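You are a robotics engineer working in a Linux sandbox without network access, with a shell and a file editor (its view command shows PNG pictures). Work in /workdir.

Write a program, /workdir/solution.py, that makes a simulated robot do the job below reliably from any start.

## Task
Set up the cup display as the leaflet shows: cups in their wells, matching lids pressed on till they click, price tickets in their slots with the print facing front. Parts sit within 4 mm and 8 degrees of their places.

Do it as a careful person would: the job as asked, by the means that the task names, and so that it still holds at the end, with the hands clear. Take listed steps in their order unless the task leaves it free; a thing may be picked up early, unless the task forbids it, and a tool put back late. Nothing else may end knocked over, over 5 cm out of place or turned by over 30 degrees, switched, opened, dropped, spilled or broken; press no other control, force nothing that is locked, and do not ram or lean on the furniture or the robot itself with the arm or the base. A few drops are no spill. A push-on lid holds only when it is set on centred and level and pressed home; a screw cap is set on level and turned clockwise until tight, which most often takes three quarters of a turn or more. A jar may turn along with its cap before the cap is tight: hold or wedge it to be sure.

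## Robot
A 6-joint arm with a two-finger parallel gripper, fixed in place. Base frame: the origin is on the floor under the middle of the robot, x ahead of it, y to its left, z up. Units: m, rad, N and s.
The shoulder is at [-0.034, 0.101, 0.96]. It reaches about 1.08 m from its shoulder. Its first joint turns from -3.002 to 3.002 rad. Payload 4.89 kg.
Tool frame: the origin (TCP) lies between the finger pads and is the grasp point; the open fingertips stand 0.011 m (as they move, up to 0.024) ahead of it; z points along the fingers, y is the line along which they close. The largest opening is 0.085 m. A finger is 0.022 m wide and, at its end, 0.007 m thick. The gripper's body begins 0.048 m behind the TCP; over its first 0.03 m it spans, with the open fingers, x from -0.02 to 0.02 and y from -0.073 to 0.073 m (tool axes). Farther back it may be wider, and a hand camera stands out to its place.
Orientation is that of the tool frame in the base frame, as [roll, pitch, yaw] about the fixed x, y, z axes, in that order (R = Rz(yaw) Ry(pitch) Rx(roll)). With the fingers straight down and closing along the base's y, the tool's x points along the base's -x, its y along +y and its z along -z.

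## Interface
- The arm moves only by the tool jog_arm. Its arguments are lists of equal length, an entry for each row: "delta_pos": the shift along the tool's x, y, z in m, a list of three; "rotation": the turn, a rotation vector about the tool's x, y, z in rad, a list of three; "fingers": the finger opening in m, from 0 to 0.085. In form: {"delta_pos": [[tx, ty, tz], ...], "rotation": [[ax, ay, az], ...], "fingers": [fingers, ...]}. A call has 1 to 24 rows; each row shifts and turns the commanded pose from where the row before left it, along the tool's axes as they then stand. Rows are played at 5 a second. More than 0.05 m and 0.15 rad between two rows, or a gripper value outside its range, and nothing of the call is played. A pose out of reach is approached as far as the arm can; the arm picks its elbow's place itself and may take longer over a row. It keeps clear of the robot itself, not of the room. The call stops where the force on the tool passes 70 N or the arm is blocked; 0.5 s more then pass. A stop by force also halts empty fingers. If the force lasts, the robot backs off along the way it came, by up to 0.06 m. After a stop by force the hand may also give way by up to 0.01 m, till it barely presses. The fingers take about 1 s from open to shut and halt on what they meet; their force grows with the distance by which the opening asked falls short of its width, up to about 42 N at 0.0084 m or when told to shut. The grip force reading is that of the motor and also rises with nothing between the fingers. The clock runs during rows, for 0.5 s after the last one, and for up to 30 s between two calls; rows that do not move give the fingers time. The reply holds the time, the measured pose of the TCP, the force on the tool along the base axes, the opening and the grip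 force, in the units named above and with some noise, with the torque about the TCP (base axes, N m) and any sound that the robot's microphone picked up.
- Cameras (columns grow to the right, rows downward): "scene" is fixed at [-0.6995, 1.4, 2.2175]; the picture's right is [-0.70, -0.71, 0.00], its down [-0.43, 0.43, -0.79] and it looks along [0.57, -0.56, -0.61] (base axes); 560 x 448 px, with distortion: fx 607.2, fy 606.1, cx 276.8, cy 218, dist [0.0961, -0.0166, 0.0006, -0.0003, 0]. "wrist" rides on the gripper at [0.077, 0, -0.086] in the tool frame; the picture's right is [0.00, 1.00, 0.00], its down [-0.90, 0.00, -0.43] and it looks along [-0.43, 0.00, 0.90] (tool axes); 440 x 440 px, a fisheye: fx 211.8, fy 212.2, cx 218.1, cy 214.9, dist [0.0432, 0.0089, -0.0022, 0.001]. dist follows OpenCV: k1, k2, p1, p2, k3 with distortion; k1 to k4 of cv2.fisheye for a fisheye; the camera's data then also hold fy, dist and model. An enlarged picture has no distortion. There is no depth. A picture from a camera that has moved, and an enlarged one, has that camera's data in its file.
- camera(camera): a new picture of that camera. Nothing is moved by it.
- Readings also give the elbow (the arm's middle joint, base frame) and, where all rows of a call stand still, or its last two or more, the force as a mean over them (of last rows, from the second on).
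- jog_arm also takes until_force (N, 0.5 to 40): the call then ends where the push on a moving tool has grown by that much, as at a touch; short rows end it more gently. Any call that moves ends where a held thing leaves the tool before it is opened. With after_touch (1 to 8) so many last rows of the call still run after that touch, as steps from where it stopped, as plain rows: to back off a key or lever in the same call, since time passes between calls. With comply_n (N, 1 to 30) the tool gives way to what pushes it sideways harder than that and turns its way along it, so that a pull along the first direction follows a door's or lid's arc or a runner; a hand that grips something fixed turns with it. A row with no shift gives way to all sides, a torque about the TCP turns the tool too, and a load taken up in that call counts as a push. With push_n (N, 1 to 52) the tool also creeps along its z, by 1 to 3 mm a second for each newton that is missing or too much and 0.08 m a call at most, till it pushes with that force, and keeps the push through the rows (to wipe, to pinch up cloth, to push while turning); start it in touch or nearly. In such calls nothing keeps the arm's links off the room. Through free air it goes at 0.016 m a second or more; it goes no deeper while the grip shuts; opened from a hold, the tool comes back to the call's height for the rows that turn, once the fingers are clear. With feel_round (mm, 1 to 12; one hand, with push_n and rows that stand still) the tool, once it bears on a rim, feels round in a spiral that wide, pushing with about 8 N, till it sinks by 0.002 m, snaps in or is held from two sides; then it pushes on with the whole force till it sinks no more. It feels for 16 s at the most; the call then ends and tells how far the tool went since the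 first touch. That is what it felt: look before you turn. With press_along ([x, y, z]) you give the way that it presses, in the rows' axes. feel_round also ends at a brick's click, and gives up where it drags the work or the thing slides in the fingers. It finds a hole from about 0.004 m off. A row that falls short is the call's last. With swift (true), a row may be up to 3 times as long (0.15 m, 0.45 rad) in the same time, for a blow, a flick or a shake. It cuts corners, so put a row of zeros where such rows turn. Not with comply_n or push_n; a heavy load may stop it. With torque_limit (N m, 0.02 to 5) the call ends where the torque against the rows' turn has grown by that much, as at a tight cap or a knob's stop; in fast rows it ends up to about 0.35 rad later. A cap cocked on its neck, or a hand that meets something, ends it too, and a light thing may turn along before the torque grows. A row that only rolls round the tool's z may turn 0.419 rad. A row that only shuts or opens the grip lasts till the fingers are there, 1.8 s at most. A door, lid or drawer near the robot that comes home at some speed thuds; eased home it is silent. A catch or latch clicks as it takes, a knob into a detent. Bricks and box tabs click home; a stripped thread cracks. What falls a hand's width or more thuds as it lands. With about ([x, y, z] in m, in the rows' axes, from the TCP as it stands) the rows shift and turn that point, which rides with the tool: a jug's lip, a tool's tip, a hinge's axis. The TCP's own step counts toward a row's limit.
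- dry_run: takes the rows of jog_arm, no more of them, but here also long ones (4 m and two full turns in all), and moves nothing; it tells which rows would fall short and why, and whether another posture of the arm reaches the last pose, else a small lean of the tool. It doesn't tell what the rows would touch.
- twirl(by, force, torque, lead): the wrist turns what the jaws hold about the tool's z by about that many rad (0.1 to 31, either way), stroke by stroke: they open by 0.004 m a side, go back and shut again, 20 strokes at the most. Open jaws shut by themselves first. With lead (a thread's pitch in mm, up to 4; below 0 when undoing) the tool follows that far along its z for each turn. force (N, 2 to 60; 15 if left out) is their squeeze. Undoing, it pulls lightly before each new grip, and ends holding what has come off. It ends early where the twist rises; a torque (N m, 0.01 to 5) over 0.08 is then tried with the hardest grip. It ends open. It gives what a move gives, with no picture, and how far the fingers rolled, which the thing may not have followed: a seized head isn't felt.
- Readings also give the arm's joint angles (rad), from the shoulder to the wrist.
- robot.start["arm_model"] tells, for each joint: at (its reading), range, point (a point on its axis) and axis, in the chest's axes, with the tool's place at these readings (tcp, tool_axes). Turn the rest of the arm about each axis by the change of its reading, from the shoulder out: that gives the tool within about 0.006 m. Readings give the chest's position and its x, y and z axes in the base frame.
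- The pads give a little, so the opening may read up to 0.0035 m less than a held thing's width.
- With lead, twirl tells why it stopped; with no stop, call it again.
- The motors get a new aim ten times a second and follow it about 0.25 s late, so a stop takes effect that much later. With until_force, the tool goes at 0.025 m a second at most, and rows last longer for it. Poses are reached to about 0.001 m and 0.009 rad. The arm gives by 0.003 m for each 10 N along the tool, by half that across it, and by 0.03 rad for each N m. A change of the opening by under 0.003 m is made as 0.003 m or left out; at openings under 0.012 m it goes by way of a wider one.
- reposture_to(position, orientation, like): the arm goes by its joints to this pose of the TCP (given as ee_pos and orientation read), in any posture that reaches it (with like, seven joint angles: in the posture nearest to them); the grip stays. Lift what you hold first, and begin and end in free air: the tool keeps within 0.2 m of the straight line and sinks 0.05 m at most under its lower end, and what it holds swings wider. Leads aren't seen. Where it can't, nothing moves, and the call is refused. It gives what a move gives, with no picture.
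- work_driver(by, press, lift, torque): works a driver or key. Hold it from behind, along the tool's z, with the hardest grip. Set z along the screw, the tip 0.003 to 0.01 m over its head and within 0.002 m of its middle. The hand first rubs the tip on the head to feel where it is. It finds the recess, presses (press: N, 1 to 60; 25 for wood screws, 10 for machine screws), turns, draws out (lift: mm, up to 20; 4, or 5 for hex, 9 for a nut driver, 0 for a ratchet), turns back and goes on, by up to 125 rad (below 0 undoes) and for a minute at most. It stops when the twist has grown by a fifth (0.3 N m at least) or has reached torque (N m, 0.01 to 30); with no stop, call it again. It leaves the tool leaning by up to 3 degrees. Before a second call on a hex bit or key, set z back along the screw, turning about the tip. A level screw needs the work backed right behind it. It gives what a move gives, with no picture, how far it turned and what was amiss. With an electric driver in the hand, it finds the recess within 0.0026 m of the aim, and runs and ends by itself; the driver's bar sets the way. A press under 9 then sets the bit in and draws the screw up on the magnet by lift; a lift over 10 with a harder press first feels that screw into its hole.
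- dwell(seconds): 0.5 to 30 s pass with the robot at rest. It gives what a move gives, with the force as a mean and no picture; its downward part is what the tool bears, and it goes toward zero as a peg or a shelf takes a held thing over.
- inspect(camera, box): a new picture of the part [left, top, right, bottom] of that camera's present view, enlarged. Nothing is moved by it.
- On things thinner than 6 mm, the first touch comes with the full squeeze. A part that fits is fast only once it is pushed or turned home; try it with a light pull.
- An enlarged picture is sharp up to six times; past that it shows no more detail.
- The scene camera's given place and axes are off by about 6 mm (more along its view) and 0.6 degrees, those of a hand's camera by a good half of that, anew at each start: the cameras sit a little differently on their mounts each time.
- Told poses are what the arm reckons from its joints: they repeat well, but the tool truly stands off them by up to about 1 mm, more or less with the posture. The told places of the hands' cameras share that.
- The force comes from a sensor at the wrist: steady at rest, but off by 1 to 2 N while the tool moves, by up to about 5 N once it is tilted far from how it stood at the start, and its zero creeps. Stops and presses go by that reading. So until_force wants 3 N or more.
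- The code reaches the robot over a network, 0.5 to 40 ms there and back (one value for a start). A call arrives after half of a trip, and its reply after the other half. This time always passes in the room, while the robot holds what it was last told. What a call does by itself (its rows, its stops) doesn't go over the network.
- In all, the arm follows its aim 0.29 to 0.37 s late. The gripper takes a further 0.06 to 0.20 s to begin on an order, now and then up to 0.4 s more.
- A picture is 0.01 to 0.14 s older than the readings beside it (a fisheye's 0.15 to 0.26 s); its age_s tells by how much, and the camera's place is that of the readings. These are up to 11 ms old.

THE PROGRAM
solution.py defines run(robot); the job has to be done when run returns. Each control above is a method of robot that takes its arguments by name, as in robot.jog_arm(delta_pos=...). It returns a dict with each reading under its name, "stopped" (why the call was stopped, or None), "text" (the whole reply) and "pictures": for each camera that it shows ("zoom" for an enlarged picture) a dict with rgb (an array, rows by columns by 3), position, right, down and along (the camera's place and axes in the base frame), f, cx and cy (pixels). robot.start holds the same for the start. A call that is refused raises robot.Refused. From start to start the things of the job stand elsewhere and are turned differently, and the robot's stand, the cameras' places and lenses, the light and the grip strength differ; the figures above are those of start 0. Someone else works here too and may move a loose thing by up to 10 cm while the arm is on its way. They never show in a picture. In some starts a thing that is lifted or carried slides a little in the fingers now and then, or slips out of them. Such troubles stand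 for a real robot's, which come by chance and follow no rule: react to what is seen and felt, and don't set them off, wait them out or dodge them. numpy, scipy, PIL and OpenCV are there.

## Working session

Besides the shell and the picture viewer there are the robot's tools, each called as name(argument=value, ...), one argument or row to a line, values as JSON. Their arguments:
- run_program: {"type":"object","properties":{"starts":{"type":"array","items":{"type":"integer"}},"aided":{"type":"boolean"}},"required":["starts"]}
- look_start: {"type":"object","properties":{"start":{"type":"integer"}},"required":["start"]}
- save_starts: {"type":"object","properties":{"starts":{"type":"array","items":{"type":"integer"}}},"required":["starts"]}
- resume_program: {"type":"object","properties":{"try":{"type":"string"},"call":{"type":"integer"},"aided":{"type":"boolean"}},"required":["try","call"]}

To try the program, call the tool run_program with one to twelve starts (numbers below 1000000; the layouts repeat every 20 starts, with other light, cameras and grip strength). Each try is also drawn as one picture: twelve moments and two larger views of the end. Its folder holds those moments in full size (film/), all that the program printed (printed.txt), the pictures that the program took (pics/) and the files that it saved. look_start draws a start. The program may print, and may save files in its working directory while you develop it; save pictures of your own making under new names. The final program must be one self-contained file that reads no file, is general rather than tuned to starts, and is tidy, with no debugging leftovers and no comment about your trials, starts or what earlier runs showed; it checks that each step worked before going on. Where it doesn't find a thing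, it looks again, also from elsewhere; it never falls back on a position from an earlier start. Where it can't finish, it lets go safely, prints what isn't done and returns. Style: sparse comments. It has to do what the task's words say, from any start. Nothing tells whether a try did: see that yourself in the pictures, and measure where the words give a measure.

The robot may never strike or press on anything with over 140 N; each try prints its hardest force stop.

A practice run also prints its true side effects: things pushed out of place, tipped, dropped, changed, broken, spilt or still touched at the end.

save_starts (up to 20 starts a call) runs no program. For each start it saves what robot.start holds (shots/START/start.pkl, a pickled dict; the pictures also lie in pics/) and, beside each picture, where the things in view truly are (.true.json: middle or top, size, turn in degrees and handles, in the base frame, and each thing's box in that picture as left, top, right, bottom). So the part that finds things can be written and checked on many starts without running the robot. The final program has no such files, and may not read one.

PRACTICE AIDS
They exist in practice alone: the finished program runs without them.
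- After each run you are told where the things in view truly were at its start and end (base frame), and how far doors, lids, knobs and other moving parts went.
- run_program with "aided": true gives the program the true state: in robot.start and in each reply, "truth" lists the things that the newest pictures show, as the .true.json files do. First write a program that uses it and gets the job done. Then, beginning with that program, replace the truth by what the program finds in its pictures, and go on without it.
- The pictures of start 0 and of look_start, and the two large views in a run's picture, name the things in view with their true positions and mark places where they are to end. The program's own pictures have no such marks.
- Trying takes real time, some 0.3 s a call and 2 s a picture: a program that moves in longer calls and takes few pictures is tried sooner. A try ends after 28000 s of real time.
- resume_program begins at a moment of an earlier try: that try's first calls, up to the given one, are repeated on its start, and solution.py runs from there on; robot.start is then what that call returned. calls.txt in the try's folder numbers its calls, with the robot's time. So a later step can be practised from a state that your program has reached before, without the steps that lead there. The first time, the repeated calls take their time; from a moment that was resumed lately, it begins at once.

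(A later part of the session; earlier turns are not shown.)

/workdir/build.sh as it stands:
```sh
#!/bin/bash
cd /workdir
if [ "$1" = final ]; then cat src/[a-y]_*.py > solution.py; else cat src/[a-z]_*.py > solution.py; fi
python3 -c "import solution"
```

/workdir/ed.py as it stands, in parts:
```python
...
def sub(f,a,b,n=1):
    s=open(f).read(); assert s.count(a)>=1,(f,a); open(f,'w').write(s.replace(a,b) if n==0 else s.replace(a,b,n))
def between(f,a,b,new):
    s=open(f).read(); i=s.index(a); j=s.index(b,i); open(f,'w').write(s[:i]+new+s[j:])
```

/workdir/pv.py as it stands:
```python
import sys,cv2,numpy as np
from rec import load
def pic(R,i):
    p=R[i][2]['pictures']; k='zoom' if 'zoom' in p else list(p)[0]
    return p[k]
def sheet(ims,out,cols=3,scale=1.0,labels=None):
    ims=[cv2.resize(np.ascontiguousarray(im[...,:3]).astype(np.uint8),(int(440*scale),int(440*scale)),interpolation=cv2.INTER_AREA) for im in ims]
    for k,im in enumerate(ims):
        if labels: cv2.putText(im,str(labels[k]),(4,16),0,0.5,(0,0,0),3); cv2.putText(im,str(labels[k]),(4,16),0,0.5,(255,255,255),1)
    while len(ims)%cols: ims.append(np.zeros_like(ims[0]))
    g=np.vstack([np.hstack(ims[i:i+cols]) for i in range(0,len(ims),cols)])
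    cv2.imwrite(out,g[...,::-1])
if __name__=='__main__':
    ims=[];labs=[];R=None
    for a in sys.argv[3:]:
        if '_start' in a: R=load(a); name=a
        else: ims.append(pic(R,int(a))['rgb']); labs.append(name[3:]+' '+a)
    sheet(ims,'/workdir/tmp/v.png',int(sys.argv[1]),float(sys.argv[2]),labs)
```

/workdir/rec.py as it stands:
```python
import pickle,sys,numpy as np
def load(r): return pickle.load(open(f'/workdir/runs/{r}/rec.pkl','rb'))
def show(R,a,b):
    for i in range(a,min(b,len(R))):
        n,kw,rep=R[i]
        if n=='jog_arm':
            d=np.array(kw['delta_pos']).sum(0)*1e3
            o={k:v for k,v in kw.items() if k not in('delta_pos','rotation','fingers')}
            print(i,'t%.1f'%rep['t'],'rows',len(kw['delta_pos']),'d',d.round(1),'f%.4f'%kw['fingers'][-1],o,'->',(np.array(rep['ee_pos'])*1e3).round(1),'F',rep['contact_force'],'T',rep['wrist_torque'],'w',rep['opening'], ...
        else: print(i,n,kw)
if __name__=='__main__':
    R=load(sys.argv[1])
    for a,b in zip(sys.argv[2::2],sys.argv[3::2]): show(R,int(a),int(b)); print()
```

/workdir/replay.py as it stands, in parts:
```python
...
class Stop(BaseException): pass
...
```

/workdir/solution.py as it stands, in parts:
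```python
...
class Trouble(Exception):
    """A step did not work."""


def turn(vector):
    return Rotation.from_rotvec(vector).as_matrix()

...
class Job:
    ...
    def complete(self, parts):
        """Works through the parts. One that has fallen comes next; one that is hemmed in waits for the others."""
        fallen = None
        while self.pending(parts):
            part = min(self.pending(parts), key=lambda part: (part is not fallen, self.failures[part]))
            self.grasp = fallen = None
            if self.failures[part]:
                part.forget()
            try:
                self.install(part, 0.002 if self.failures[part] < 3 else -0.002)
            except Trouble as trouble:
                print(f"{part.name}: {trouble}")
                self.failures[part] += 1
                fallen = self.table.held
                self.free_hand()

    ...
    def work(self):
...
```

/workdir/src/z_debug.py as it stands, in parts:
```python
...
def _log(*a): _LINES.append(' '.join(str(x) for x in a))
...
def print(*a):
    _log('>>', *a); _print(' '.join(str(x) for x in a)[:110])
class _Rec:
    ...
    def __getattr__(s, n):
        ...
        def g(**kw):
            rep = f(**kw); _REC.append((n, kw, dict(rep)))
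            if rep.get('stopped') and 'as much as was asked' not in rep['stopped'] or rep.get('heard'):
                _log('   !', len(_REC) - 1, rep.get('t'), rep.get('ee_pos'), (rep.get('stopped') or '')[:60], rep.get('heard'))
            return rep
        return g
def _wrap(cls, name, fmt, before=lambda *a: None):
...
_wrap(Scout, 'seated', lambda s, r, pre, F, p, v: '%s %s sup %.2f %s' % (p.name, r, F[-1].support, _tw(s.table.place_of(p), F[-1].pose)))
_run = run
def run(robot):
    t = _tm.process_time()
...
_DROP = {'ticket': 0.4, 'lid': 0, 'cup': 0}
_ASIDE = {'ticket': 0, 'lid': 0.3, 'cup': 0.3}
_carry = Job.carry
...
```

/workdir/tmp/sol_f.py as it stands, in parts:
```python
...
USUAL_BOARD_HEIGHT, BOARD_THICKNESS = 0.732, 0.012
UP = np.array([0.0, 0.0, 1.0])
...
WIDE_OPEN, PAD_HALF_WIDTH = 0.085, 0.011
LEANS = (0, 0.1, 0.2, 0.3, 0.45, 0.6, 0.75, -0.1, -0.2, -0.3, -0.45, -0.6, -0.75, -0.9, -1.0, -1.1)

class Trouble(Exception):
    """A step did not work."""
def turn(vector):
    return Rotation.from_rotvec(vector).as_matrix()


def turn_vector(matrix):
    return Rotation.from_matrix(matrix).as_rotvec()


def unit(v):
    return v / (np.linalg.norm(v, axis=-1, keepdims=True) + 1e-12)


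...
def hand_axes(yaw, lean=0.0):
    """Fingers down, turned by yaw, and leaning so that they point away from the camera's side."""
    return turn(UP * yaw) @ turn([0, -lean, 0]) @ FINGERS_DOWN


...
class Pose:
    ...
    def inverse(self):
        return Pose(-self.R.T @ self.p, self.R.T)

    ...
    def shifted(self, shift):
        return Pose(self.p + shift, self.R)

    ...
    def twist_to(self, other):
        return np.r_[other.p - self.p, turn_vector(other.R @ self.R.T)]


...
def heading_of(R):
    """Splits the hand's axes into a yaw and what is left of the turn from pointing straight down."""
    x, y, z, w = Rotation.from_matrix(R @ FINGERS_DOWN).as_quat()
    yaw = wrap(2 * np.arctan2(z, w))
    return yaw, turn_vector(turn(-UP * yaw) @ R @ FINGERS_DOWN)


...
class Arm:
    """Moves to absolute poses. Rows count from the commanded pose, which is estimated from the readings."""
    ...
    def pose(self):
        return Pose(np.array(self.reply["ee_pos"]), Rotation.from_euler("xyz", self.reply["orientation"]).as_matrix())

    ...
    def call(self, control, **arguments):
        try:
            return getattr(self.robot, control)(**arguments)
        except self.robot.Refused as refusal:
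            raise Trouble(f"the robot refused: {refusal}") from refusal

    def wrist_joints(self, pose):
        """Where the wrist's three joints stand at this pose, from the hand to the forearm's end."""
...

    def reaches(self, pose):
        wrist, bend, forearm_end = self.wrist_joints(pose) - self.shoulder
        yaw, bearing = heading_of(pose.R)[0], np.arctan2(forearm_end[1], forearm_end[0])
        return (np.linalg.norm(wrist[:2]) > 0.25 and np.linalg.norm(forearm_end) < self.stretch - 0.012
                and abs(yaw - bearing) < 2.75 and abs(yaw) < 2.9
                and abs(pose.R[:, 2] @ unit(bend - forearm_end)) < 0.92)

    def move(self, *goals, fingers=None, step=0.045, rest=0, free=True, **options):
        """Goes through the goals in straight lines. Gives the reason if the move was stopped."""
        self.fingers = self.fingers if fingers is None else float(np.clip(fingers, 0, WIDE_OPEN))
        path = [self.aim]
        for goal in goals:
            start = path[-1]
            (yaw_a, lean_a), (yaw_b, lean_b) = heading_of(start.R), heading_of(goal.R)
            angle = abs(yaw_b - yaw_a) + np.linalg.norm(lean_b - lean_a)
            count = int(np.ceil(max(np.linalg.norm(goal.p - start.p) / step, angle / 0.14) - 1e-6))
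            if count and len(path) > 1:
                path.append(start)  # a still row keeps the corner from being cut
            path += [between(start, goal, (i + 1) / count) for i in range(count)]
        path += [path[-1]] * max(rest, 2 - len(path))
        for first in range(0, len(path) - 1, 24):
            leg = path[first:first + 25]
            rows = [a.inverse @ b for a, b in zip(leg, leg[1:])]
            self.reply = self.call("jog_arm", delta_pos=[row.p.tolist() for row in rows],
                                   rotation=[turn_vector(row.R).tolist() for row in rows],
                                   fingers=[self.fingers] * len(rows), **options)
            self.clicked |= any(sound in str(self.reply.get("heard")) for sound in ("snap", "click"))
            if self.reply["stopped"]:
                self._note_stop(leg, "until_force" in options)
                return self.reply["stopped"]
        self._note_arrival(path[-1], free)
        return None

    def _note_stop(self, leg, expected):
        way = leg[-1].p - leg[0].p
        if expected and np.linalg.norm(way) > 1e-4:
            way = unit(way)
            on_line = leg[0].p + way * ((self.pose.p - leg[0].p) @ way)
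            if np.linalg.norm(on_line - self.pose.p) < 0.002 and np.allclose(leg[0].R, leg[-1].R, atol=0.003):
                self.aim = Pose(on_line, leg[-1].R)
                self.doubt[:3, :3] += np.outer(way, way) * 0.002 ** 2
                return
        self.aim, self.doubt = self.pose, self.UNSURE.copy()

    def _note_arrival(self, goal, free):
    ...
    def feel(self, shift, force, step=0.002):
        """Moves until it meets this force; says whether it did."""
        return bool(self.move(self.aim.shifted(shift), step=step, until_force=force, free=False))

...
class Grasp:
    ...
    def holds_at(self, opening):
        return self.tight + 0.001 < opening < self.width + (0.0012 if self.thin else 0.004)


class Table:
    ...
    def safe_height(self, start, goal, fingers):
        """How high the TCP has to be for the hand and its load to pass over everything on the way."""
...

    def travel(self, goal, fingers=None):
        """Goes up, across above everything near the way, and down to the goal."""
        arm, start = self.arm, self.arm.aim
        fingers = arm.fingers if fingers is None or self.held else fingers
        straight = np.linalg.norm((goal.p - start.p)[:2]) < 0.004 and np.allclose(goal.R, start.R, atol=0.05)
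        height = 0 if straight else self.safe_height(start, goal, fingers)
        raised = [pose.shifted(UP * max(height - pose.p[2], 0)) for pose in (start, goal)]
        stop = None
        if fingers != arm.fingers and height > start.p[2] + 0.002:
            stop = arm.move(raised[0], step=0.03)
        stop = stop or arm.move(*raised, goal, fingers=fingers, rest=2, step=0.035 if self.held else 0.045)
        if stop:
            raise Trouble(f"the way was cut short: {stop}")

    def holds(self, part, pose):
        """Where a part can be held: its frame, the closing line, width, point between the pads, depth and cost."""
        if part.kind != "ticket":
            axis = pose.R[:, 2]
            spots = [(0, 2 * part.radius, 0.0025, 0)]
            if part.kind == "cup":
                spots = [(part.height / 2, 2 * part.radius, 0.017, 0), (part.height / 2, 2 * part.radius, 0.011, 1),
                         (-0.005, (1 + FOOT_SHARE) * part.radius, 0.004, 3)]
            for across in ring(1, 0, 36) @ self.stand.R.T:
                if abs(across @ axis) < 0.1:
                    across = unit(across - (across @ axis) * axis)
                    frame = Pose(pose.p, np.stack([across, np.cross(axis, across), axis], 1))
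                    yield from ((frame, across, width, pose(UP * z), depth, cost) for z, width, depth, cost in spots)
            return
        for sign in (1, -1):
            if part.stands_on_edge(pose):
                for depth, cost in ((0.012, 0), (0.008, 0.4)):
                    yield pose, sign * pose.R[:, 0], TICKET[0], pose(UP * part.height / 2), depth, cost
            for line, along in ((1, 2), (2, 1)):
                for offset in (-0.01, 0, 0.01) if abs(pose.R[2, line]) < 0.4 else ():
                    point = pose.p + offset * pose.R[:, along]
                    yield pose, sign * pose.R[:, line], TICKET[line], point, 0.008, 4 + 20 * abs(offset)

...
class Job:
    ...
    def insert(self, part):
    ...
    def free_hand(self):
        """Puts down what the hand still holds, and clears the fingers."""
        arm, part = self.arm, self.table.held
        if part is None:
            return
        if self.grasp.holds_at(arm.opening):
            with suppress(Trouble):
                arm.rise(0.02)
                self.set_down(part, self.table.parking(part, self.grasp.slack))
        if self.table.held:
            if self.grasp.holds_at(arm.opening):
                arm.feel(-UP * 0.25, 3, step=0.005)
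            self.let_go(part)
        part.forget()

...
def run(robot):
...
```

```bash
cd /workdir; python3 rec.py 023_start2 280 311 | cut -c1-260; python3 - <<'EOF'
import pickle, numpy as np
np.set_printoptions(precision=3, suppress=True, linewidth=200)
R=pickle.load(open('runs/023_start2/rec.pkl','rb'))
for i in (300,306,307):
    n,kw,r=R[i]; print(i, r['text'][:700]); print(np.c_[kw['delta_pos'],kw['rotation']])
EOF
```

```text
280 t473.5 rows 4 d [0. 0. 0.] f0.0400 {} -> [643.9 318.7 756.6] F [0.0, 0.8, 0.3] T [-0.05, -0.03, -0.05] w 0.044 8.3  
281 t479.1 rows 24 d [ 163.8 -285.6    2.7] f0.0400 {} -> [619.6 -76.5 833.1] F [0.0, 0.1, 0.9] T [0.09, -0.02, 0.01] w 0.044 8.9  
282 t480.6 rows 9 d [-10.2  -8.2  87.8] f0.0400 {} -> [ 616.  -140.9  833. ] F [-0.2, 0.3, -0.4] T [-0.04, -0.01, 0.02] w 0.044 9.0  
283 inspect {'camera': 'wrist', 'box': [131, 151, 299, 318]}
284 t481.5 rows 6 d [-50.4   0.4  36.3] f0.0400 {} -> [ 616.  -141.1  832.9] F [-0.5, 0.2, -0.7] T [-0.06, -0.04, 0.05] w 0.044 8.9  
285 t485.8 rows 18 d [-31.6  -0.   15.1] f0.0400 {'until_force': 3} -> [ 615.8 -140.9  797.7] F [-0.5, 0.8, -0.5] T [-0.07, -0.02, 0.07] w 0.044 8.5  
286 t487.3 rows 3 d [0. 0. 0.] f0.0520 {} -> [ 615.8 -140.9  797.7] F [-0.6, 1.0, -0.5] T [-0.09, -0.05, 0.1] w 0.052 0.0  
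287 t489.2 rows 6 d [ 36.1   0.  -17.2] f0.0520 {} -> [ 615.9 -140.9  837.4] F [-0.1, 0.7, 0.1] T [0.01, -0.02, 0.01] w 0.052 0.1  
288 t494.5 rows 23 d [ 99.3  26.  -79.6] f0.0850 {} -> [ 551.9 -165.4  958.1] F [-0.4, -0.2, 0.1] T [0.05, -0.06, 0.01] w 0.0848 0.0  
289 inspect {'camera': 'wrist', 'box': [95, 51, 337, 293]}
290 t497.9 rows 13 d [-11.6 -50.8  75.1] f0.0850 {} -> [ 602.6 -196.4  887. ] F [-0.7, -0.4, 0.2] T [0.04, -0.09, 0.02] w 0.0848 0.1  
291 inspect {'camera': 'wrist', 'box': [154, 130, 280, 256]}
292 t501.3 rows 13 d [14.9 27.6  1.5] f0.0850 {} -> [ 571.9 -184.6  883.3] F [0.1, 0.2, 0.4] T [-0.02, 0.03, 0.01] w 0.0848 0.2  
293 inspect {'camera': 'wrist', 'box': [154, 130, 281, 256]}
294 t504.4 rows 12 d [-1.1 38.4  0.3] f0.0850 {} -> [ 595.6 -150.8  882.8] F [-0.5, -0.6, 0.1] T [0.09, -0.07, 0.03] w 0.0848 0.1  
295 inspect {'camera': 'wrist', 'box': [154, 130, 280, 256]}
296 t511.9 rows 24 d [-27.4  -9.   40.4] f0.0700 {} -> [ 611.8 -165.8  835.6] F [-0.8, -0.2, 1.0] T [0.11, -0.13, 0.06] w 0.07 0.1  
297 t513.8 rows 10 d [-24.9  -5.   16.9] f0.0700 {} -> [ 616.  -168.8  826. ] F [-0.4, 1.0, 0.4] T [-0.01, -0.04, 0.05] w 0.07 0.0  
298 inspect {'camera': 'wrist', 'box': [168, 241, 263, 336]}
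299 t516.4 rows 8 d [-25.8   0.7  13.3] f0.0540 {} -> [ 615.6 -169.   825. ] F [-0.6, 0.7, 0.3] T [0.01, -0.05, 0.08] w 0.054 0.1  
300 t519.5 rows 14 d [-58.3   0.3  30.4] f0.0540 {'until_force': 5} -> [ 615.1 -168.3  774.5] F [-0.4, 0.0, -0.1] T [0.02, -0.02, 0.06] w 0.054 0.1  
301 t522.8 rows 13 d [-11.5  -0.    6. ] f0.0540 {'until_force': 3} -> [ 615.4 -168.3  761. ] F [-0.4, 0.4, -0.2] T [-0.03, -0.04, 0.05] w 0.054 0.0  
302 t523.9 rows 2 d [ 0.7  0.  -0.4] f0.0540 {} -> [ 615.4 -168.2  761. ] F [-0.4, 0.5, 0.0] T [0.0, -0.03, 0.06] w 0.054 0.1  
303 t525.5 rows 4 d [0. 0. 0.] f0.0400 {} -> [ 615.3 -168.4  761.7] F [-0.8, 0.4, -0.3] T [-0.04, -0.05, 0.09] w 0.04 0.0  
304 t527.2 rows 3 d [0. 0. 0.] f0.0540 {} -> [ 615.3 -168.4  761.7] F [-0.7, 0.2, -0.3] T [-0.02, -0.04, 0.07] w 0.054 0.0  
305 t528.1 rows 4 d [ 38.3  -0.  -19.7] f0.0540 {} -> [ 615.3 -168.1  766.9] F [-0.9, 0.0, -0.3] T [0.01, -0.06, 0.11] w 0.054 0.1  
306 t529.0 rows 3 d [ 54.3   0.2 -28.1] f0.0540 {} -> [ 615.3 -168.2  769. ] F [-0.5, 0.5, 0.2] T [0.03, -0.04, 0.06] w 0.054 0.0  
307 t530.9 rows 15 d [ 96.   -1.  -46.1] f0.0850 {} -> [ 632.6 -195.9  755. ] F [55.1, -5.5, -15.6] T [-0.92, -3.44, -2.78] w 0.0776 0.0 stopped in row 2: the force on the tool passed its limit at  
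308 t532.9 rows 3 d [ 61.7 -14.3 -22.9] f0.0850 {} -> [ 698.9 -290.4  789.2] F [28.0, -10.1, -58.7] T [-6.48, -2.09, -2.36] w 0.0832 0.0 stopped in row 2: the arm was blocked (forearm on something  
309 t534.1 rows 2 d [ 37.6 -40.7  -7.2] f0.0850 {} -> [ 694.  -287.2  778.8] F [2.6, -2.3, -7.3] T [-0.85, -0.44, -0.19] w 0.0844 0.0 stopped in row 1: the arm was blocked (forearm on something  
310 t535.0 rows 20 d [ 179.4  210.8 -277.1] f0.0850 {} -> [ 699.2 -288.1  777.8] F [-1.3, 0.5, 4.1] T [0.17, 0.19, 0.06] w 0.0848 0.0  

300 t: 519.5
ee_pos: [0.6151, -0.1683, 0.7745]
orientation: [3.135, -1.092, -1.625]
contact_force: [-0.4, 0.0, -0.1]
wrist_torque: [0.02, -0.02, 0.06]
opening: 0.054
finger_force: 0.1
joint angles: [-0.155, 0.862, 0.0, 1.934, 2.979, 2.655, -1.78]
elbow: [0.38, -0.0431, 1.2359]
out of reach, approached as far as the arm can: row 12 (row 12: the arm would meet the robot's body; short by 0.005 m and 0.0 rad)
joints allow a turn about the tool's z of: [2.967, -1.222]
chest position: [-0.0001, 0.0001, 0.9601]
chest axes: [[1.0, 0.0, 0.0], [0.0, 1.0, 0.0], [0.0, 0.0, 1.0]]
[[-0.004  0.     0.002  0.006  0.003 -0.003]
 [-0.004  0.     0.002  0.006  0.003 -0.003]
 [-0.004  0.     0.002  0.006  0.003 -0.003]
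 [-0.004  0.     0.002  0.006  0.003 -0.003]
 [-0.004  0.     0.002  0.006  0.003 -0.003]
 [-0.004  0.     0.002  0.006  0.003 -0.003]
 [-0.004  0.     0.002  0.006  0.003 -0.003]
 [-0.004  0.     0.002  0.006  0.003 -0.003]
 [-0.004  0.     0.002  0.006  0.003 -0.003]
 [-0.004  0.     0.002  0.006  0.003 -0.003]
 [-0.004  0.     0.002  0.006  0.003 -0.003]
 [-0.004  0.     0.002  0.006  0.003 -0.003]
 [-0.004  0.     0.002  0.006  0.003 -0.003]
 [-0.004  0.     0.002  0.006  0.003 -0.003]]
306 t: 529.0
ee_pos: [0.6153, -0.1682, 0.769]
orientation: [3.135, -1.093, -1.623]
contact_force: [-0.5, 0.5, 0.2]
wrist_torque: [0.03, -0.04, 0.06]
opening: 0.054
finger_force: 0.0
joint angles: [-0.155, 0.876, 0.0, 1.93, 2.988, 2.655, -1.78]
elbow: [0.384, -0.0439, 1.2321]
out of reach, approached as far as the arm can: row 1 (row 1: the arm would meet the robot's body; short by 0.018 m and 0.0 rad)
joints allow a turn about the tool's z of: [4.712, -1.222]
chest position: [-0.0001, 0.0001, 0.9601]
chest axes: [[1.0, 0.0, 0.0], [0.0, 1.0, 0.0], [0.0, 0.0, 1.0]]
[[ 0.018  0.    -0.009  0.     0.     0.   ]
 [ 0.018  0.    -0.009  0.     0.     0.   ]
 [ 0.018  0.    -0.009  0.     0.     0.   ]]
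307 t: 530.9
ee_pos: [0.6326, -0.1959, 0.755]
orientation: [-2.583, -1.159, -2.253]
contact_force: [55.1, -5.5, -15.6]
wrist_torque: [-0.92, -3.44, -2.78]
opening: 0.0776
finger_force: 0.0
joint angles: [-0.178, 1.016, 0.0, 1.815, 3.082, 2.782, -1.614]
elbow: [0.4169, -0.057, 1.1841]
out of reach, approached as far as the arm can: row 1 (row 1: the arm would meet the robot's body; short by 0.029 m and 0.0 rad)
joints allow a turn about the tool's z of: [2.094, -1.396]
chest position: [-0.0019, 0.0007, 0.96]
chest axes: [[1.0, 0.0001, 0.0021], [-0.0001, 1.0, -0.0007], [-0.0021, 0.0007, 1.0]]
stops so far: 1, the hardest at 198 N
stopped in row 2: the force on the tool passed its limit at 198 N (t
[[ 0.026  0.    -0.014  0.001  0.    -0.   ]
 [ 0.026  0.    -0.014  0.001  0.    -0.   ]
 [ 0.     0.     0.     0.     0.     0.   ]
 [ 0.005  0.     0.001 -0.018 -0.114  0.011]
 [ 0.005  0.    -0.    -0.017 -0.114  0.013]
 [ 0.005  0.    -0.001 -0.015 -0.114  0.015]
 [ 0.005 -0.    -0.001 -0.013 -0.114  0.017]
 [ 0.005 -0.    -0.002 -0.011 -0.114  0.018]
 [ 0.005 -0.    -0.002 -0.009 -0.114  0.019]
 [ 0.004 -0.    -0.003 -0.007 -0.114  0.02 ]
 [ 0.004 -0.    -0.003 -0.005 -0.114  0.021]
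 [ 0.003 -0.    -0.004 -0.002 -0.114  0.021]
 [ 0.003 -0.    -0.004  0.    -0.114  0.021]
 [ 0.     0.     0.     0.     0.     0.   ]
 [ 0.     0.     0.     0.     0.     0.   ]]
```

```bash
cd /workdir; cat > t29.py <<'EOF'
import pickle, re, numpy as np, sys, glob, subprocess
subprocess.run('cat src/[a-y]_*.py > tmp/sol_f.py', shell=True)
sys.path.insert(0,'tmp'); import sol_f as S
from scipy.spatial.transform import Rotation
np.set_printoptions(precision=3, suppress=True, linewidth=200)
rows=[]; bad={}
for f in sorted(glob.glob(sys.argv[1]+'/rec.pkl')):
    rec=pickle.load(open(f,'rb'))
    class R: start=rec[0][2]; Refused=Exception
    arm=S.Arm(R); pose=arm.pose
    for i,(n,kw,r) in enumerate(rec):
        if n!='jog_arm': continue
        p=pose; short=[v for k,v in r.items() if 'out of reach' in k]
        if short: print(f,i,r['ee_pos'],short[0][:90])
        miss=0
        if not r['stopped'] and not short:
          for d,a in zip(kw['delta_pos'],kw['rotation']):
            p=p@S.Pose(np.array(d),S.turn(a))
            J=arm.wrist_joints(p); rows.append(np.r_[J[2],p.R[:,2]@S.unit(J[1]-J[2])])
            miss+=not arm.reaches(p)
        if miss: bad.setdefault(f,[]).append((i,miss))
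        arm.reply=r; pose=arm.pose
rows=np.array(rows); m=abs(rows[:,:2]).max(1); rr=np.hypot(*rows[:,:2].T)
for z in np.arange(0.75,1.4,0.05):
    s=(rows[:,2]>=z)&(rows[:,2]<z+0.05)
    if s.any(): print('z %.2f n %5d min box %.3f min r %.3f'%(z,s.sum(),m[s].min(),rr[s].min()))
print('fold',rows[:,3].min(),rows[:,3].max()); print(bad)
EOF
python3 t29.py 'runs/02[01]_*'; python3 t29.py 'runs/02[23]_*' | grep -v 023_start2/rec.pkl.[23]
```

```text
z 0.85 n    24 min box 0.243 min r 0.249
z 0.90 n    62 min box 0.242 min r 0.249
z 0.95 n   762 min box 0.256 min r 0.263
z 1.00 n  8254 min box 0.258 min r 0.294
z 1.05 n 21148 min box 0.170 min r 0.192
z 1.10 n  2656 min box 0.170 min r 0.221
z 1.15 n  1337 min box 0.212 min r 0.241
z 1.20 n   178 min box 0.328 min r 0.345
z 1.25 n   228 min box 0.215 min r 0.300
z 1.30 n     6 min box 0.241 min r 0.329
fold -0.2997087038530891 0.7598909533993145
{}
runs/023_start10/rec.pkl 327 [0.9428, -0.2947, 1.0378] row 20 (row 20: joint 3 at its end (1 is at the shoulder); short by 0.024 m and 0.087 rad)
runs/023_start10/rec.pkl 366 [0.9471, -0.3216, 0.9938] row 18 (row 18: joint 3 at its end (1 is at the shoulder); short by 0.006 m and 0.035 rad)
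runs/023_start10/rec.pkl 416 [0.9286, -0.2698, 1.0387] row 14 (row 14: joint 3 at its end (1 is at the shoulder); short by 0.006 m and 0.017 rad)
runs/023_start10/rec.pkl 513 [0.9287, -0.2798, 1.0395] row 12 (row 12: joint 3 at its end (1 is at the shoulder); short by 0.017 m and 0.052 rad)
runs/023_start13/rec.pkl 64 [0.9277, -0.1691, 0.9856] row 6 (row 6: joint 3 at its end (1 is at the shoulder); short by 0.029 m and 0.0 rad)
runs/023_start13/rec.pkl 65 [0.9257, -0.1687, 0.9939] row 1 (row 1: joint 3 at its end (1 is at the shoulder); short by 0.019 m and 0.0 rad)
runs/023_start13/rec.pkl 67 [0.9244, -0.1681, 1.0053] row 1 (row 1: joint 3 at its end (1 is at the shoulder); short by 0.013 m and 0.0 rad)
runs/023_start13/rec.pkl 68 [0.922, -0.1643, 1.0147] row 1 (row 1: joint 3 at its end (1 is at the shoulder); short by 0.023 m and 0.017 rad)
runs/023_start13/rec.pkl 70 [0.9196, -0.1636, 1.0255] row 1 (row 1: joint 3 at its end (1 is at the shoulder); short by 0.012 m and 0.0 rad)
runs/023_start13/rec.pkl 72 [0.9185, -0.1632, 1.0306] row 1 (row 1: joint 3 at its end (1 is at the shoulder); short by 0.007 m and 0.0 rad)
runs/023_start13/rec.pkl 206 [0.9435, -0.0804, 1.0355] row 1 (row 1: joint 3 at its end (1 is at the shoulder); short by 0.018 m and 0.07 rad)
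runs/023_start15/rec.pkl 99 [0.9111, -0.2035, 1.0086] row 2 (row 2: joint 3 at its end (1 is at the shoulder); short by 0.035 m and 0.0 rad)
runs/023_start15/rec.pkl 103 [0.9096, -0.2037, 1.0142] row 1 (row 1: joint 3 at its end (1 is at the shoulder); short by 0.023 m and 0.0 rad)
runs/023_start15/rec.pkl 104 [0.908, -0.2033, 1.0243] row 1 (row 1: joint 3 at its end (1 is at the shoulder); short by 0.012 m and 0.0 rad)
runs/023_start15/rec.pkl 106 [0.9068, -0.2033, 1.0305] row 1 (row 1: joint 3 at its end (1 is at the shoulder); short by 0.007 m and 0.0 rad)
runs/023_start5/rec.pkl 325 [0.9641, -0.1627, 0.9982] row 4 (row 4: joint 3 at its end (1 is at the shoulder); short by 0.042 m and 0.0 rad)
runs/023_start5/rec.pkl 357 [0.9608, -0.1207, 1.0392] row 15 (row 15: joint 3 at its end (1 is at the shoulder); short by 0.02 m and 0.035 rad)
runs/023_start8/rec.pkl 268 [0.9319, -0.182, 1.0385] row 11 (row 11: joint 3 at its end (1 is at the shoulder); short by 0.028 m and 0.087 rad)
runs/023_start8/rec.pkl 338 [0.9311, -0.1768, 1.0384] row 11 (row 11: joint 3 at its end (1 is at the shoulder); short by 0.019 m and 0.07 rad)
z 0.80 n     1 min box 0.617 min r 0.636
z 0.85 n    49 min box 0.266 min r 0.268
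z 0.90 n   230 min box 0.267 min r 0.268
z 0.95 n  1260 min box 0.269 min r 0.272
z 1.00 n  3036 min box 0.261 min r 0.295
z 1.05 n  7947 min box 0.156 min r 0.202
z 1.10 n  4486 min box 0.145 min r 0.200
z 1.15 n  1800 min box 0.165 min r 0.220
z 1.20 n   562 min box 0.214 min r 0.272
z 1.25 n   394 min box 0.274 min r 0.274
z 1.30 n    16 min box 0.230 min r 0.322
fold -0.9812084098412295 0.783590281837201
{'runs/023_start10/rec.pkl': [(418, 2), (515, 2)], 'runs/023_start13/rec.pkl': [(46, 2), (60, 2), (74, 6)], 'runs/023_start15/rec.pkl': [(100, 17), (101, 3), (102, 6), (107, 1), (109, 2)], 'runs/023_start2/rec.pkl': [(313, 6)], 'runs/023_start5/rec.pkl': [(311, 2), (359, 2)], 'runs/023_start8/rec.pkl': [(270, 2), (292, 2), (294, 2), (340, 2)]}
```

```bash
cd /workdir; cat ed.py; cp -r src old/src_024; cat > e8.py <<'EOF'
from ed import *
sub(H, "-0.9, -1.0, -1.1)", "-0.9, -1.0)")
between(A, "    def reaches(self, pose):", "    def _note_stop(", '''    def reaches(self, pose):
        """Whether the pose leaves some margin to the joints' ends and to the robot's own body."""
        joints = self.wrist_joints(pose)
        wrist, bend, forearm_end = joints - self.shoulder
        yaw, bearing = heading_of(pose.R)[0], np.arctan2(forearm_end[1], forearm_end[0])
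        return (np.linalg.norm(wrist[:2]) > 0.25 and np.linalg.norm(forearm_end) < self.stretch - 0.012
                and abs(joints[2, :2]).max() > 0.205 - 0.5 * forearm_end[2]
                and abs(yaw - bearing) < 2.75 and abs(yaw) < 2.9
                and -0.8 < pose.R[:, 2] @ unit(bend - forearm_end) < 0.92)

    def move(self, *goals, fingers=None, step=0.045, rest=0, free=True, **options):
        """Goes through the goals in straight lines. Gives the reason if the move was stopped."""
        self.fingers = self.fingers if fingers is None else float(np.clip(fingers, 0, WIDE_OPEN))
        path = [self.aim]
        for goal in goals:
            start = path[-1]
            (yaw_a, lean_a), (yaw_b, lean_b) = heading_of(start.R), heading_of(goal.R)
            angle = abs(yaw_b - yaw_a) + np.linalg.norm(lean_b - lean_a)
            count = int(np.ceil(max(np.linalg.norm(goal.p - start.p) / step, angle / 0.14) - 1e-6))
            if count and len(path) > 1:
                path.append(start)  # a still row keeps the corner from being cut
            path += [between(start, goal, (i + 1) / count) for i in range(count)]
        path += [path[-1]] * max(rest, 2 - len(path))
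        for first in range(0, len(path) - 1, 24):
            leg = path[first:first + 25]
            steps = [a.inverse @ b for a, b in zip(leg, leg[1:])]
            rows = dict(delta_pos=[row.p.tolist() for row in steps], fingers=[self.fingers] * len(steps),
                        rotation=[turn_vector(row.R).tolist() for row in steps])
            # Sent to a pose out of reach, the arm may swing into another posture.
            if goals and "would fall short" in self.call("dry_run", **rows):
                self._note_arrival(leg[0], free=False)
                raise Trouble("the way is out of the arm's reach")
            self.reply = self.call("jog_arm", **rows, **options)
            self.clicked |= any(sound in str(self.reply.get("heard")) for sound in ("snap", "click"))
            if self.reply["stopped"]:
                self._note_stop(leg, "until_force" in options)
                return self.reply["stopped"]
            if "out of reach" in self.reply["text"]:
                self._note_stop(leg, False)
                raise Trouble("the arm fell short")
        self._note_arrival(path[-1], free)
        return None

''')
between(T, "    def travel(self", "    def holds(self", '''    def route(self, start, goal, fingers):
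        """The waypoints that lead up, across above everything near the way, and down to the goal."""
        straight = np.linalg.norm((goal.p - start.p)[:2]) < 0.004 and np.allclose(goal.R, start.R, atol=0.05)
        height = 0 if straight else self.safe_height(start, goal, fingers)
        return [pose.shifted(UP * max(height - pose.p[2], 0)) for pose in (start, goal)] + [goal]

    def in_the_open(self, pose):
        """A pose abreast of this one, high before the stand, where the hand can turn freely."""
        sideways = np.clip(self.origin.inverse(pose.p)[1], -0.3, 0.3)
        return Pose(self.origin([-0.1, sideways, 0.22]), hand_axes(heading_of(pose.R)[0]))

    def travel(self, goal, fingers=None):
        """Takes the hand to the goal; by way of the open where the direct route is not allowed."""
        arm, start = self.arm, self.arm.aim
        fingers = arm.fingers if fingers is None or self.held else fingers
        way = self.route(start, goal, fingers)
        crossing = [between(*way[:2], share) for share in np.linspace(0, 1, 9)]
        if self.origin and np.linalg.norm(start.twist_to(goal)) > 0.06 and not all(map(self.allows, crossing)):
            stops = [start, self.in_the_open(start), self.in_the_open(goal), goal]
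            way = [pose for a, b in zip(stops, stops[1:]) for pose in self.route(a, b, fingers)]
        stop = None
        if fingers != arm.fingers and way[0].p[2] > start.p[2] + 0.002:
            stop = arm.move(way[0], step=0.03)
        stop = stop or arm.move(*way, fingers=fingers, rest=2, step=0.035 if self.held else 0.045)
        if stop:
            raise Trouble(f"the way was cut short: {stop}")

''')
sub(J, '''            if self.grasp.holds_at(arm.opening):
                arm.feel(-UP * 0.25, 3, step=0.005)
''', '''            if self.grasp.holds_at(arm.opening):
                with suppress(Trouble):
                    arm.feel(-UP * (arm.aim.p[2] - self.table.board + BOARD_THICKNESS), 3, step=0.005)
''')
sub(Z, "_ASIDE = {'ticket': 0, 'lid': 0.3, 'cup': 0.3}", "_ASIDE = {'ticket': 0, 'lid': 0, 'cup': 0}")
sub(Z, "rep = f(**kw); _REC.append((n, kw, dict(rep)))", """rep = f(**kw)
            if n == 'dry_run':
                if 'would fall short' in rep: _log('   ! dry', len(_REC) - 1, rep['text'][:200])
                return rep
            _REC.append((n, kw, dict(rep)))""")
sub(Z, "_run = run\n", "_wrap(Table, 'in_the_open', lambda s, r, pre, F, p: 'DETOUR %s' % _ps(p))\n_run = run\n")
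EOF
python3 e8.py && ./build.sh && cat replay.py | head -60; grep -n "^def between" -A3 src/*.py
```

```text
import os; os.chdir('/workdir')
H,V,A,T,S,J,Z=['src/%s.py'%n for n in 'a_head b_vision c_arm d_table e_scout f_job z_debug'.split()]
def sub(f,a,b,n=1):
    s=open(f).read(); assert s.count(a)>=1,(f,a); open(f,'w').write(s.replace(a,b) if n==0 else s.replace(a,b,n))
def between(f,a,b,new):
    s=open(f).read(); i=s.index(a); j=s.index(b,i); open(f,'w').write(s[:i]+new+s[j:])
import sys,os,numpy as np,cv2,pickle
from rec import load
from pv import pic,sheet
class Stop(BaseException): pass
class Robot:
    class Refused(Exception): pass
    def __init__(s,R,stop): s.R=R; s.start=R[0][2]; s.i=0; s.stop=stop
    def __getattr__(s,n):
        def g(**kw):
            if s.i>=s.stop: raise Stop()
            s.i+=1
            assert s.R[s.i][0]==n,(s.i,n,s.R[s.i][0])
            return s.R[s.i][2]
        return g
def state(run,stop):
    """the job's data after call stop, from the run's own program, put into the present code"""
    f=f'/workdir/tmp/state_{run}_{stop}.pkl'
    R=load(run)
    if not os.path.exists(f):
        ns={'__name__':'old'}; import types; m=types.ModuleType('old'); sys.modules['old']=m; ns=m.__dict__
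        exec(compile(open(f'/workdir/runs/{run}/solution.py').read(),'old','exec'),ns); ns['_print']=lambda *a:None
        job=ns['Job'](Robot(R,stop))
        try: job.work()
        except Stop: pass
        P=lambda p: None if p is None else (p.p,p.R)
        t=job.table
        d=dict(stand=P(t.stand),origin=P(t.origin),mount=job.scout.mount,white=job.scout.white,
               parts=[(P(p.pose),P(p.home),p.last_seen,P(p.in_hand),p.floor,p.placed) for p in t.parts],
               clutter=[(P(b.pose),b.half,b.radius,b.top,b.loose) for b in t.clutter])
        pickle.dump(d,open(f,'wb'))
    d=pickle.load(open(f,'rb'))
    import dev as D
    Q=lambda p: None if p is None else D.Pose(*p)
    job=D.Job(D.FakeRobot(R)); t=job.table; t.stand=Q(d['stand']); t.origin=Q(d['origin']); job.scout.mount=d['mount']; job.scout.white=d['white']
    for p,s in zip(t.parts,d['parts']): p.pose,p.home,p.last_seen,p.in_hand,p.floor,p.placed=Q(s[0]),Q(s[1]),s[2],Q(s[3]),s[4],s[5]
    t.clutter=[D.Block(Q(b[0]),*b[1:]) for b in d['clutter']]
    return job,R,[t.stand,d['mount'],d['white']]
src/c_arm.py:8:def between(a, b, share):
src/c_arm.py-9-    """A pose on the way from a to b; the wrist never turns through its rear."""
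src/c_arm.py-10-    (yaw_a, lean_a), (yaw_b, lean_b) = heading_of(a.R), heading_of(b.R)
src/c_arm.py-11-    axes = turn(UP * (yaw_a + share * (yaw_b - yaw_a))) @ turn(lean_a + share * (lean_b - lean_a)) @ FINGERS_DOWN
```

```bash
cd /workdir; cat > e9.py <<'EOF'
from ed import *
sub(Z, """                if 'would fall short' in rep: _log('   ! dry', len(_REC) - 1, rep['text'][:200])
                return rep
""", """                if 'would fall short' not in rep: return rep
                _log('   ! dry', len(_REC) - 1, rep['text'][:200])
""")
sub('replay.py', "            if s.i>=s.stop: raise Stop()\n", "            if s.i>=s.stop: raise Stop()\n            if n=='dry_run' and s.R[s.i+1][0]!=n: return {}\n")
sub(H, '''    """A step did not work."""
''', '''    """A step did not work."""


SETBACKS = (Trouble, ValueError, cv2.error)  # a picture that cannot be evaluated fails the step, too
''')
sub(J, """            except Trouble as trouble:
                print(f"{part.name}""", """            except SETBACKS as trouble:
                print(f"{part.name}""")
sub(J, """        except Trouble as trouble:
            print(f"Stopped""", """        except SETBACKS as trouble:
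            print(f"Stopped""")
EOF
python3 e9.py && ./build.sh && grep -n "_DROP =\|_ASIDE =" solution.py; cat summ.py
```

```text
1777:_DROP = {'ticket': 0.4, 'lid': 0, 'cup': 0}
1778:_ASIDE = {'ticket': 0, 'lid': 0, 'cup': 0}
import sys,glob,re
for f in sorted(glob.glob('/workdir/runs/%s/log.txt'%sys.argv[1])):
    print('==',f.split('/')[-2]); L=open(f).read().splitlines(); on=False
    for l in L:
        if l.startswith('>>'): on=True
        if on and not re.search(r'sees_stand True|close_on True|\] search |snap|press_home',l): print(re.sub(r' +',' ',re.sub(r'(\d\.\d)\d+ ',r'\1 ',l) if 'sup [' not in l and ' w 0' not in l else l)[:int(sys.argv[2]) if len(sys.argv)>2 else 170])
        if re.search(r'seated .* True',l): on=False
```

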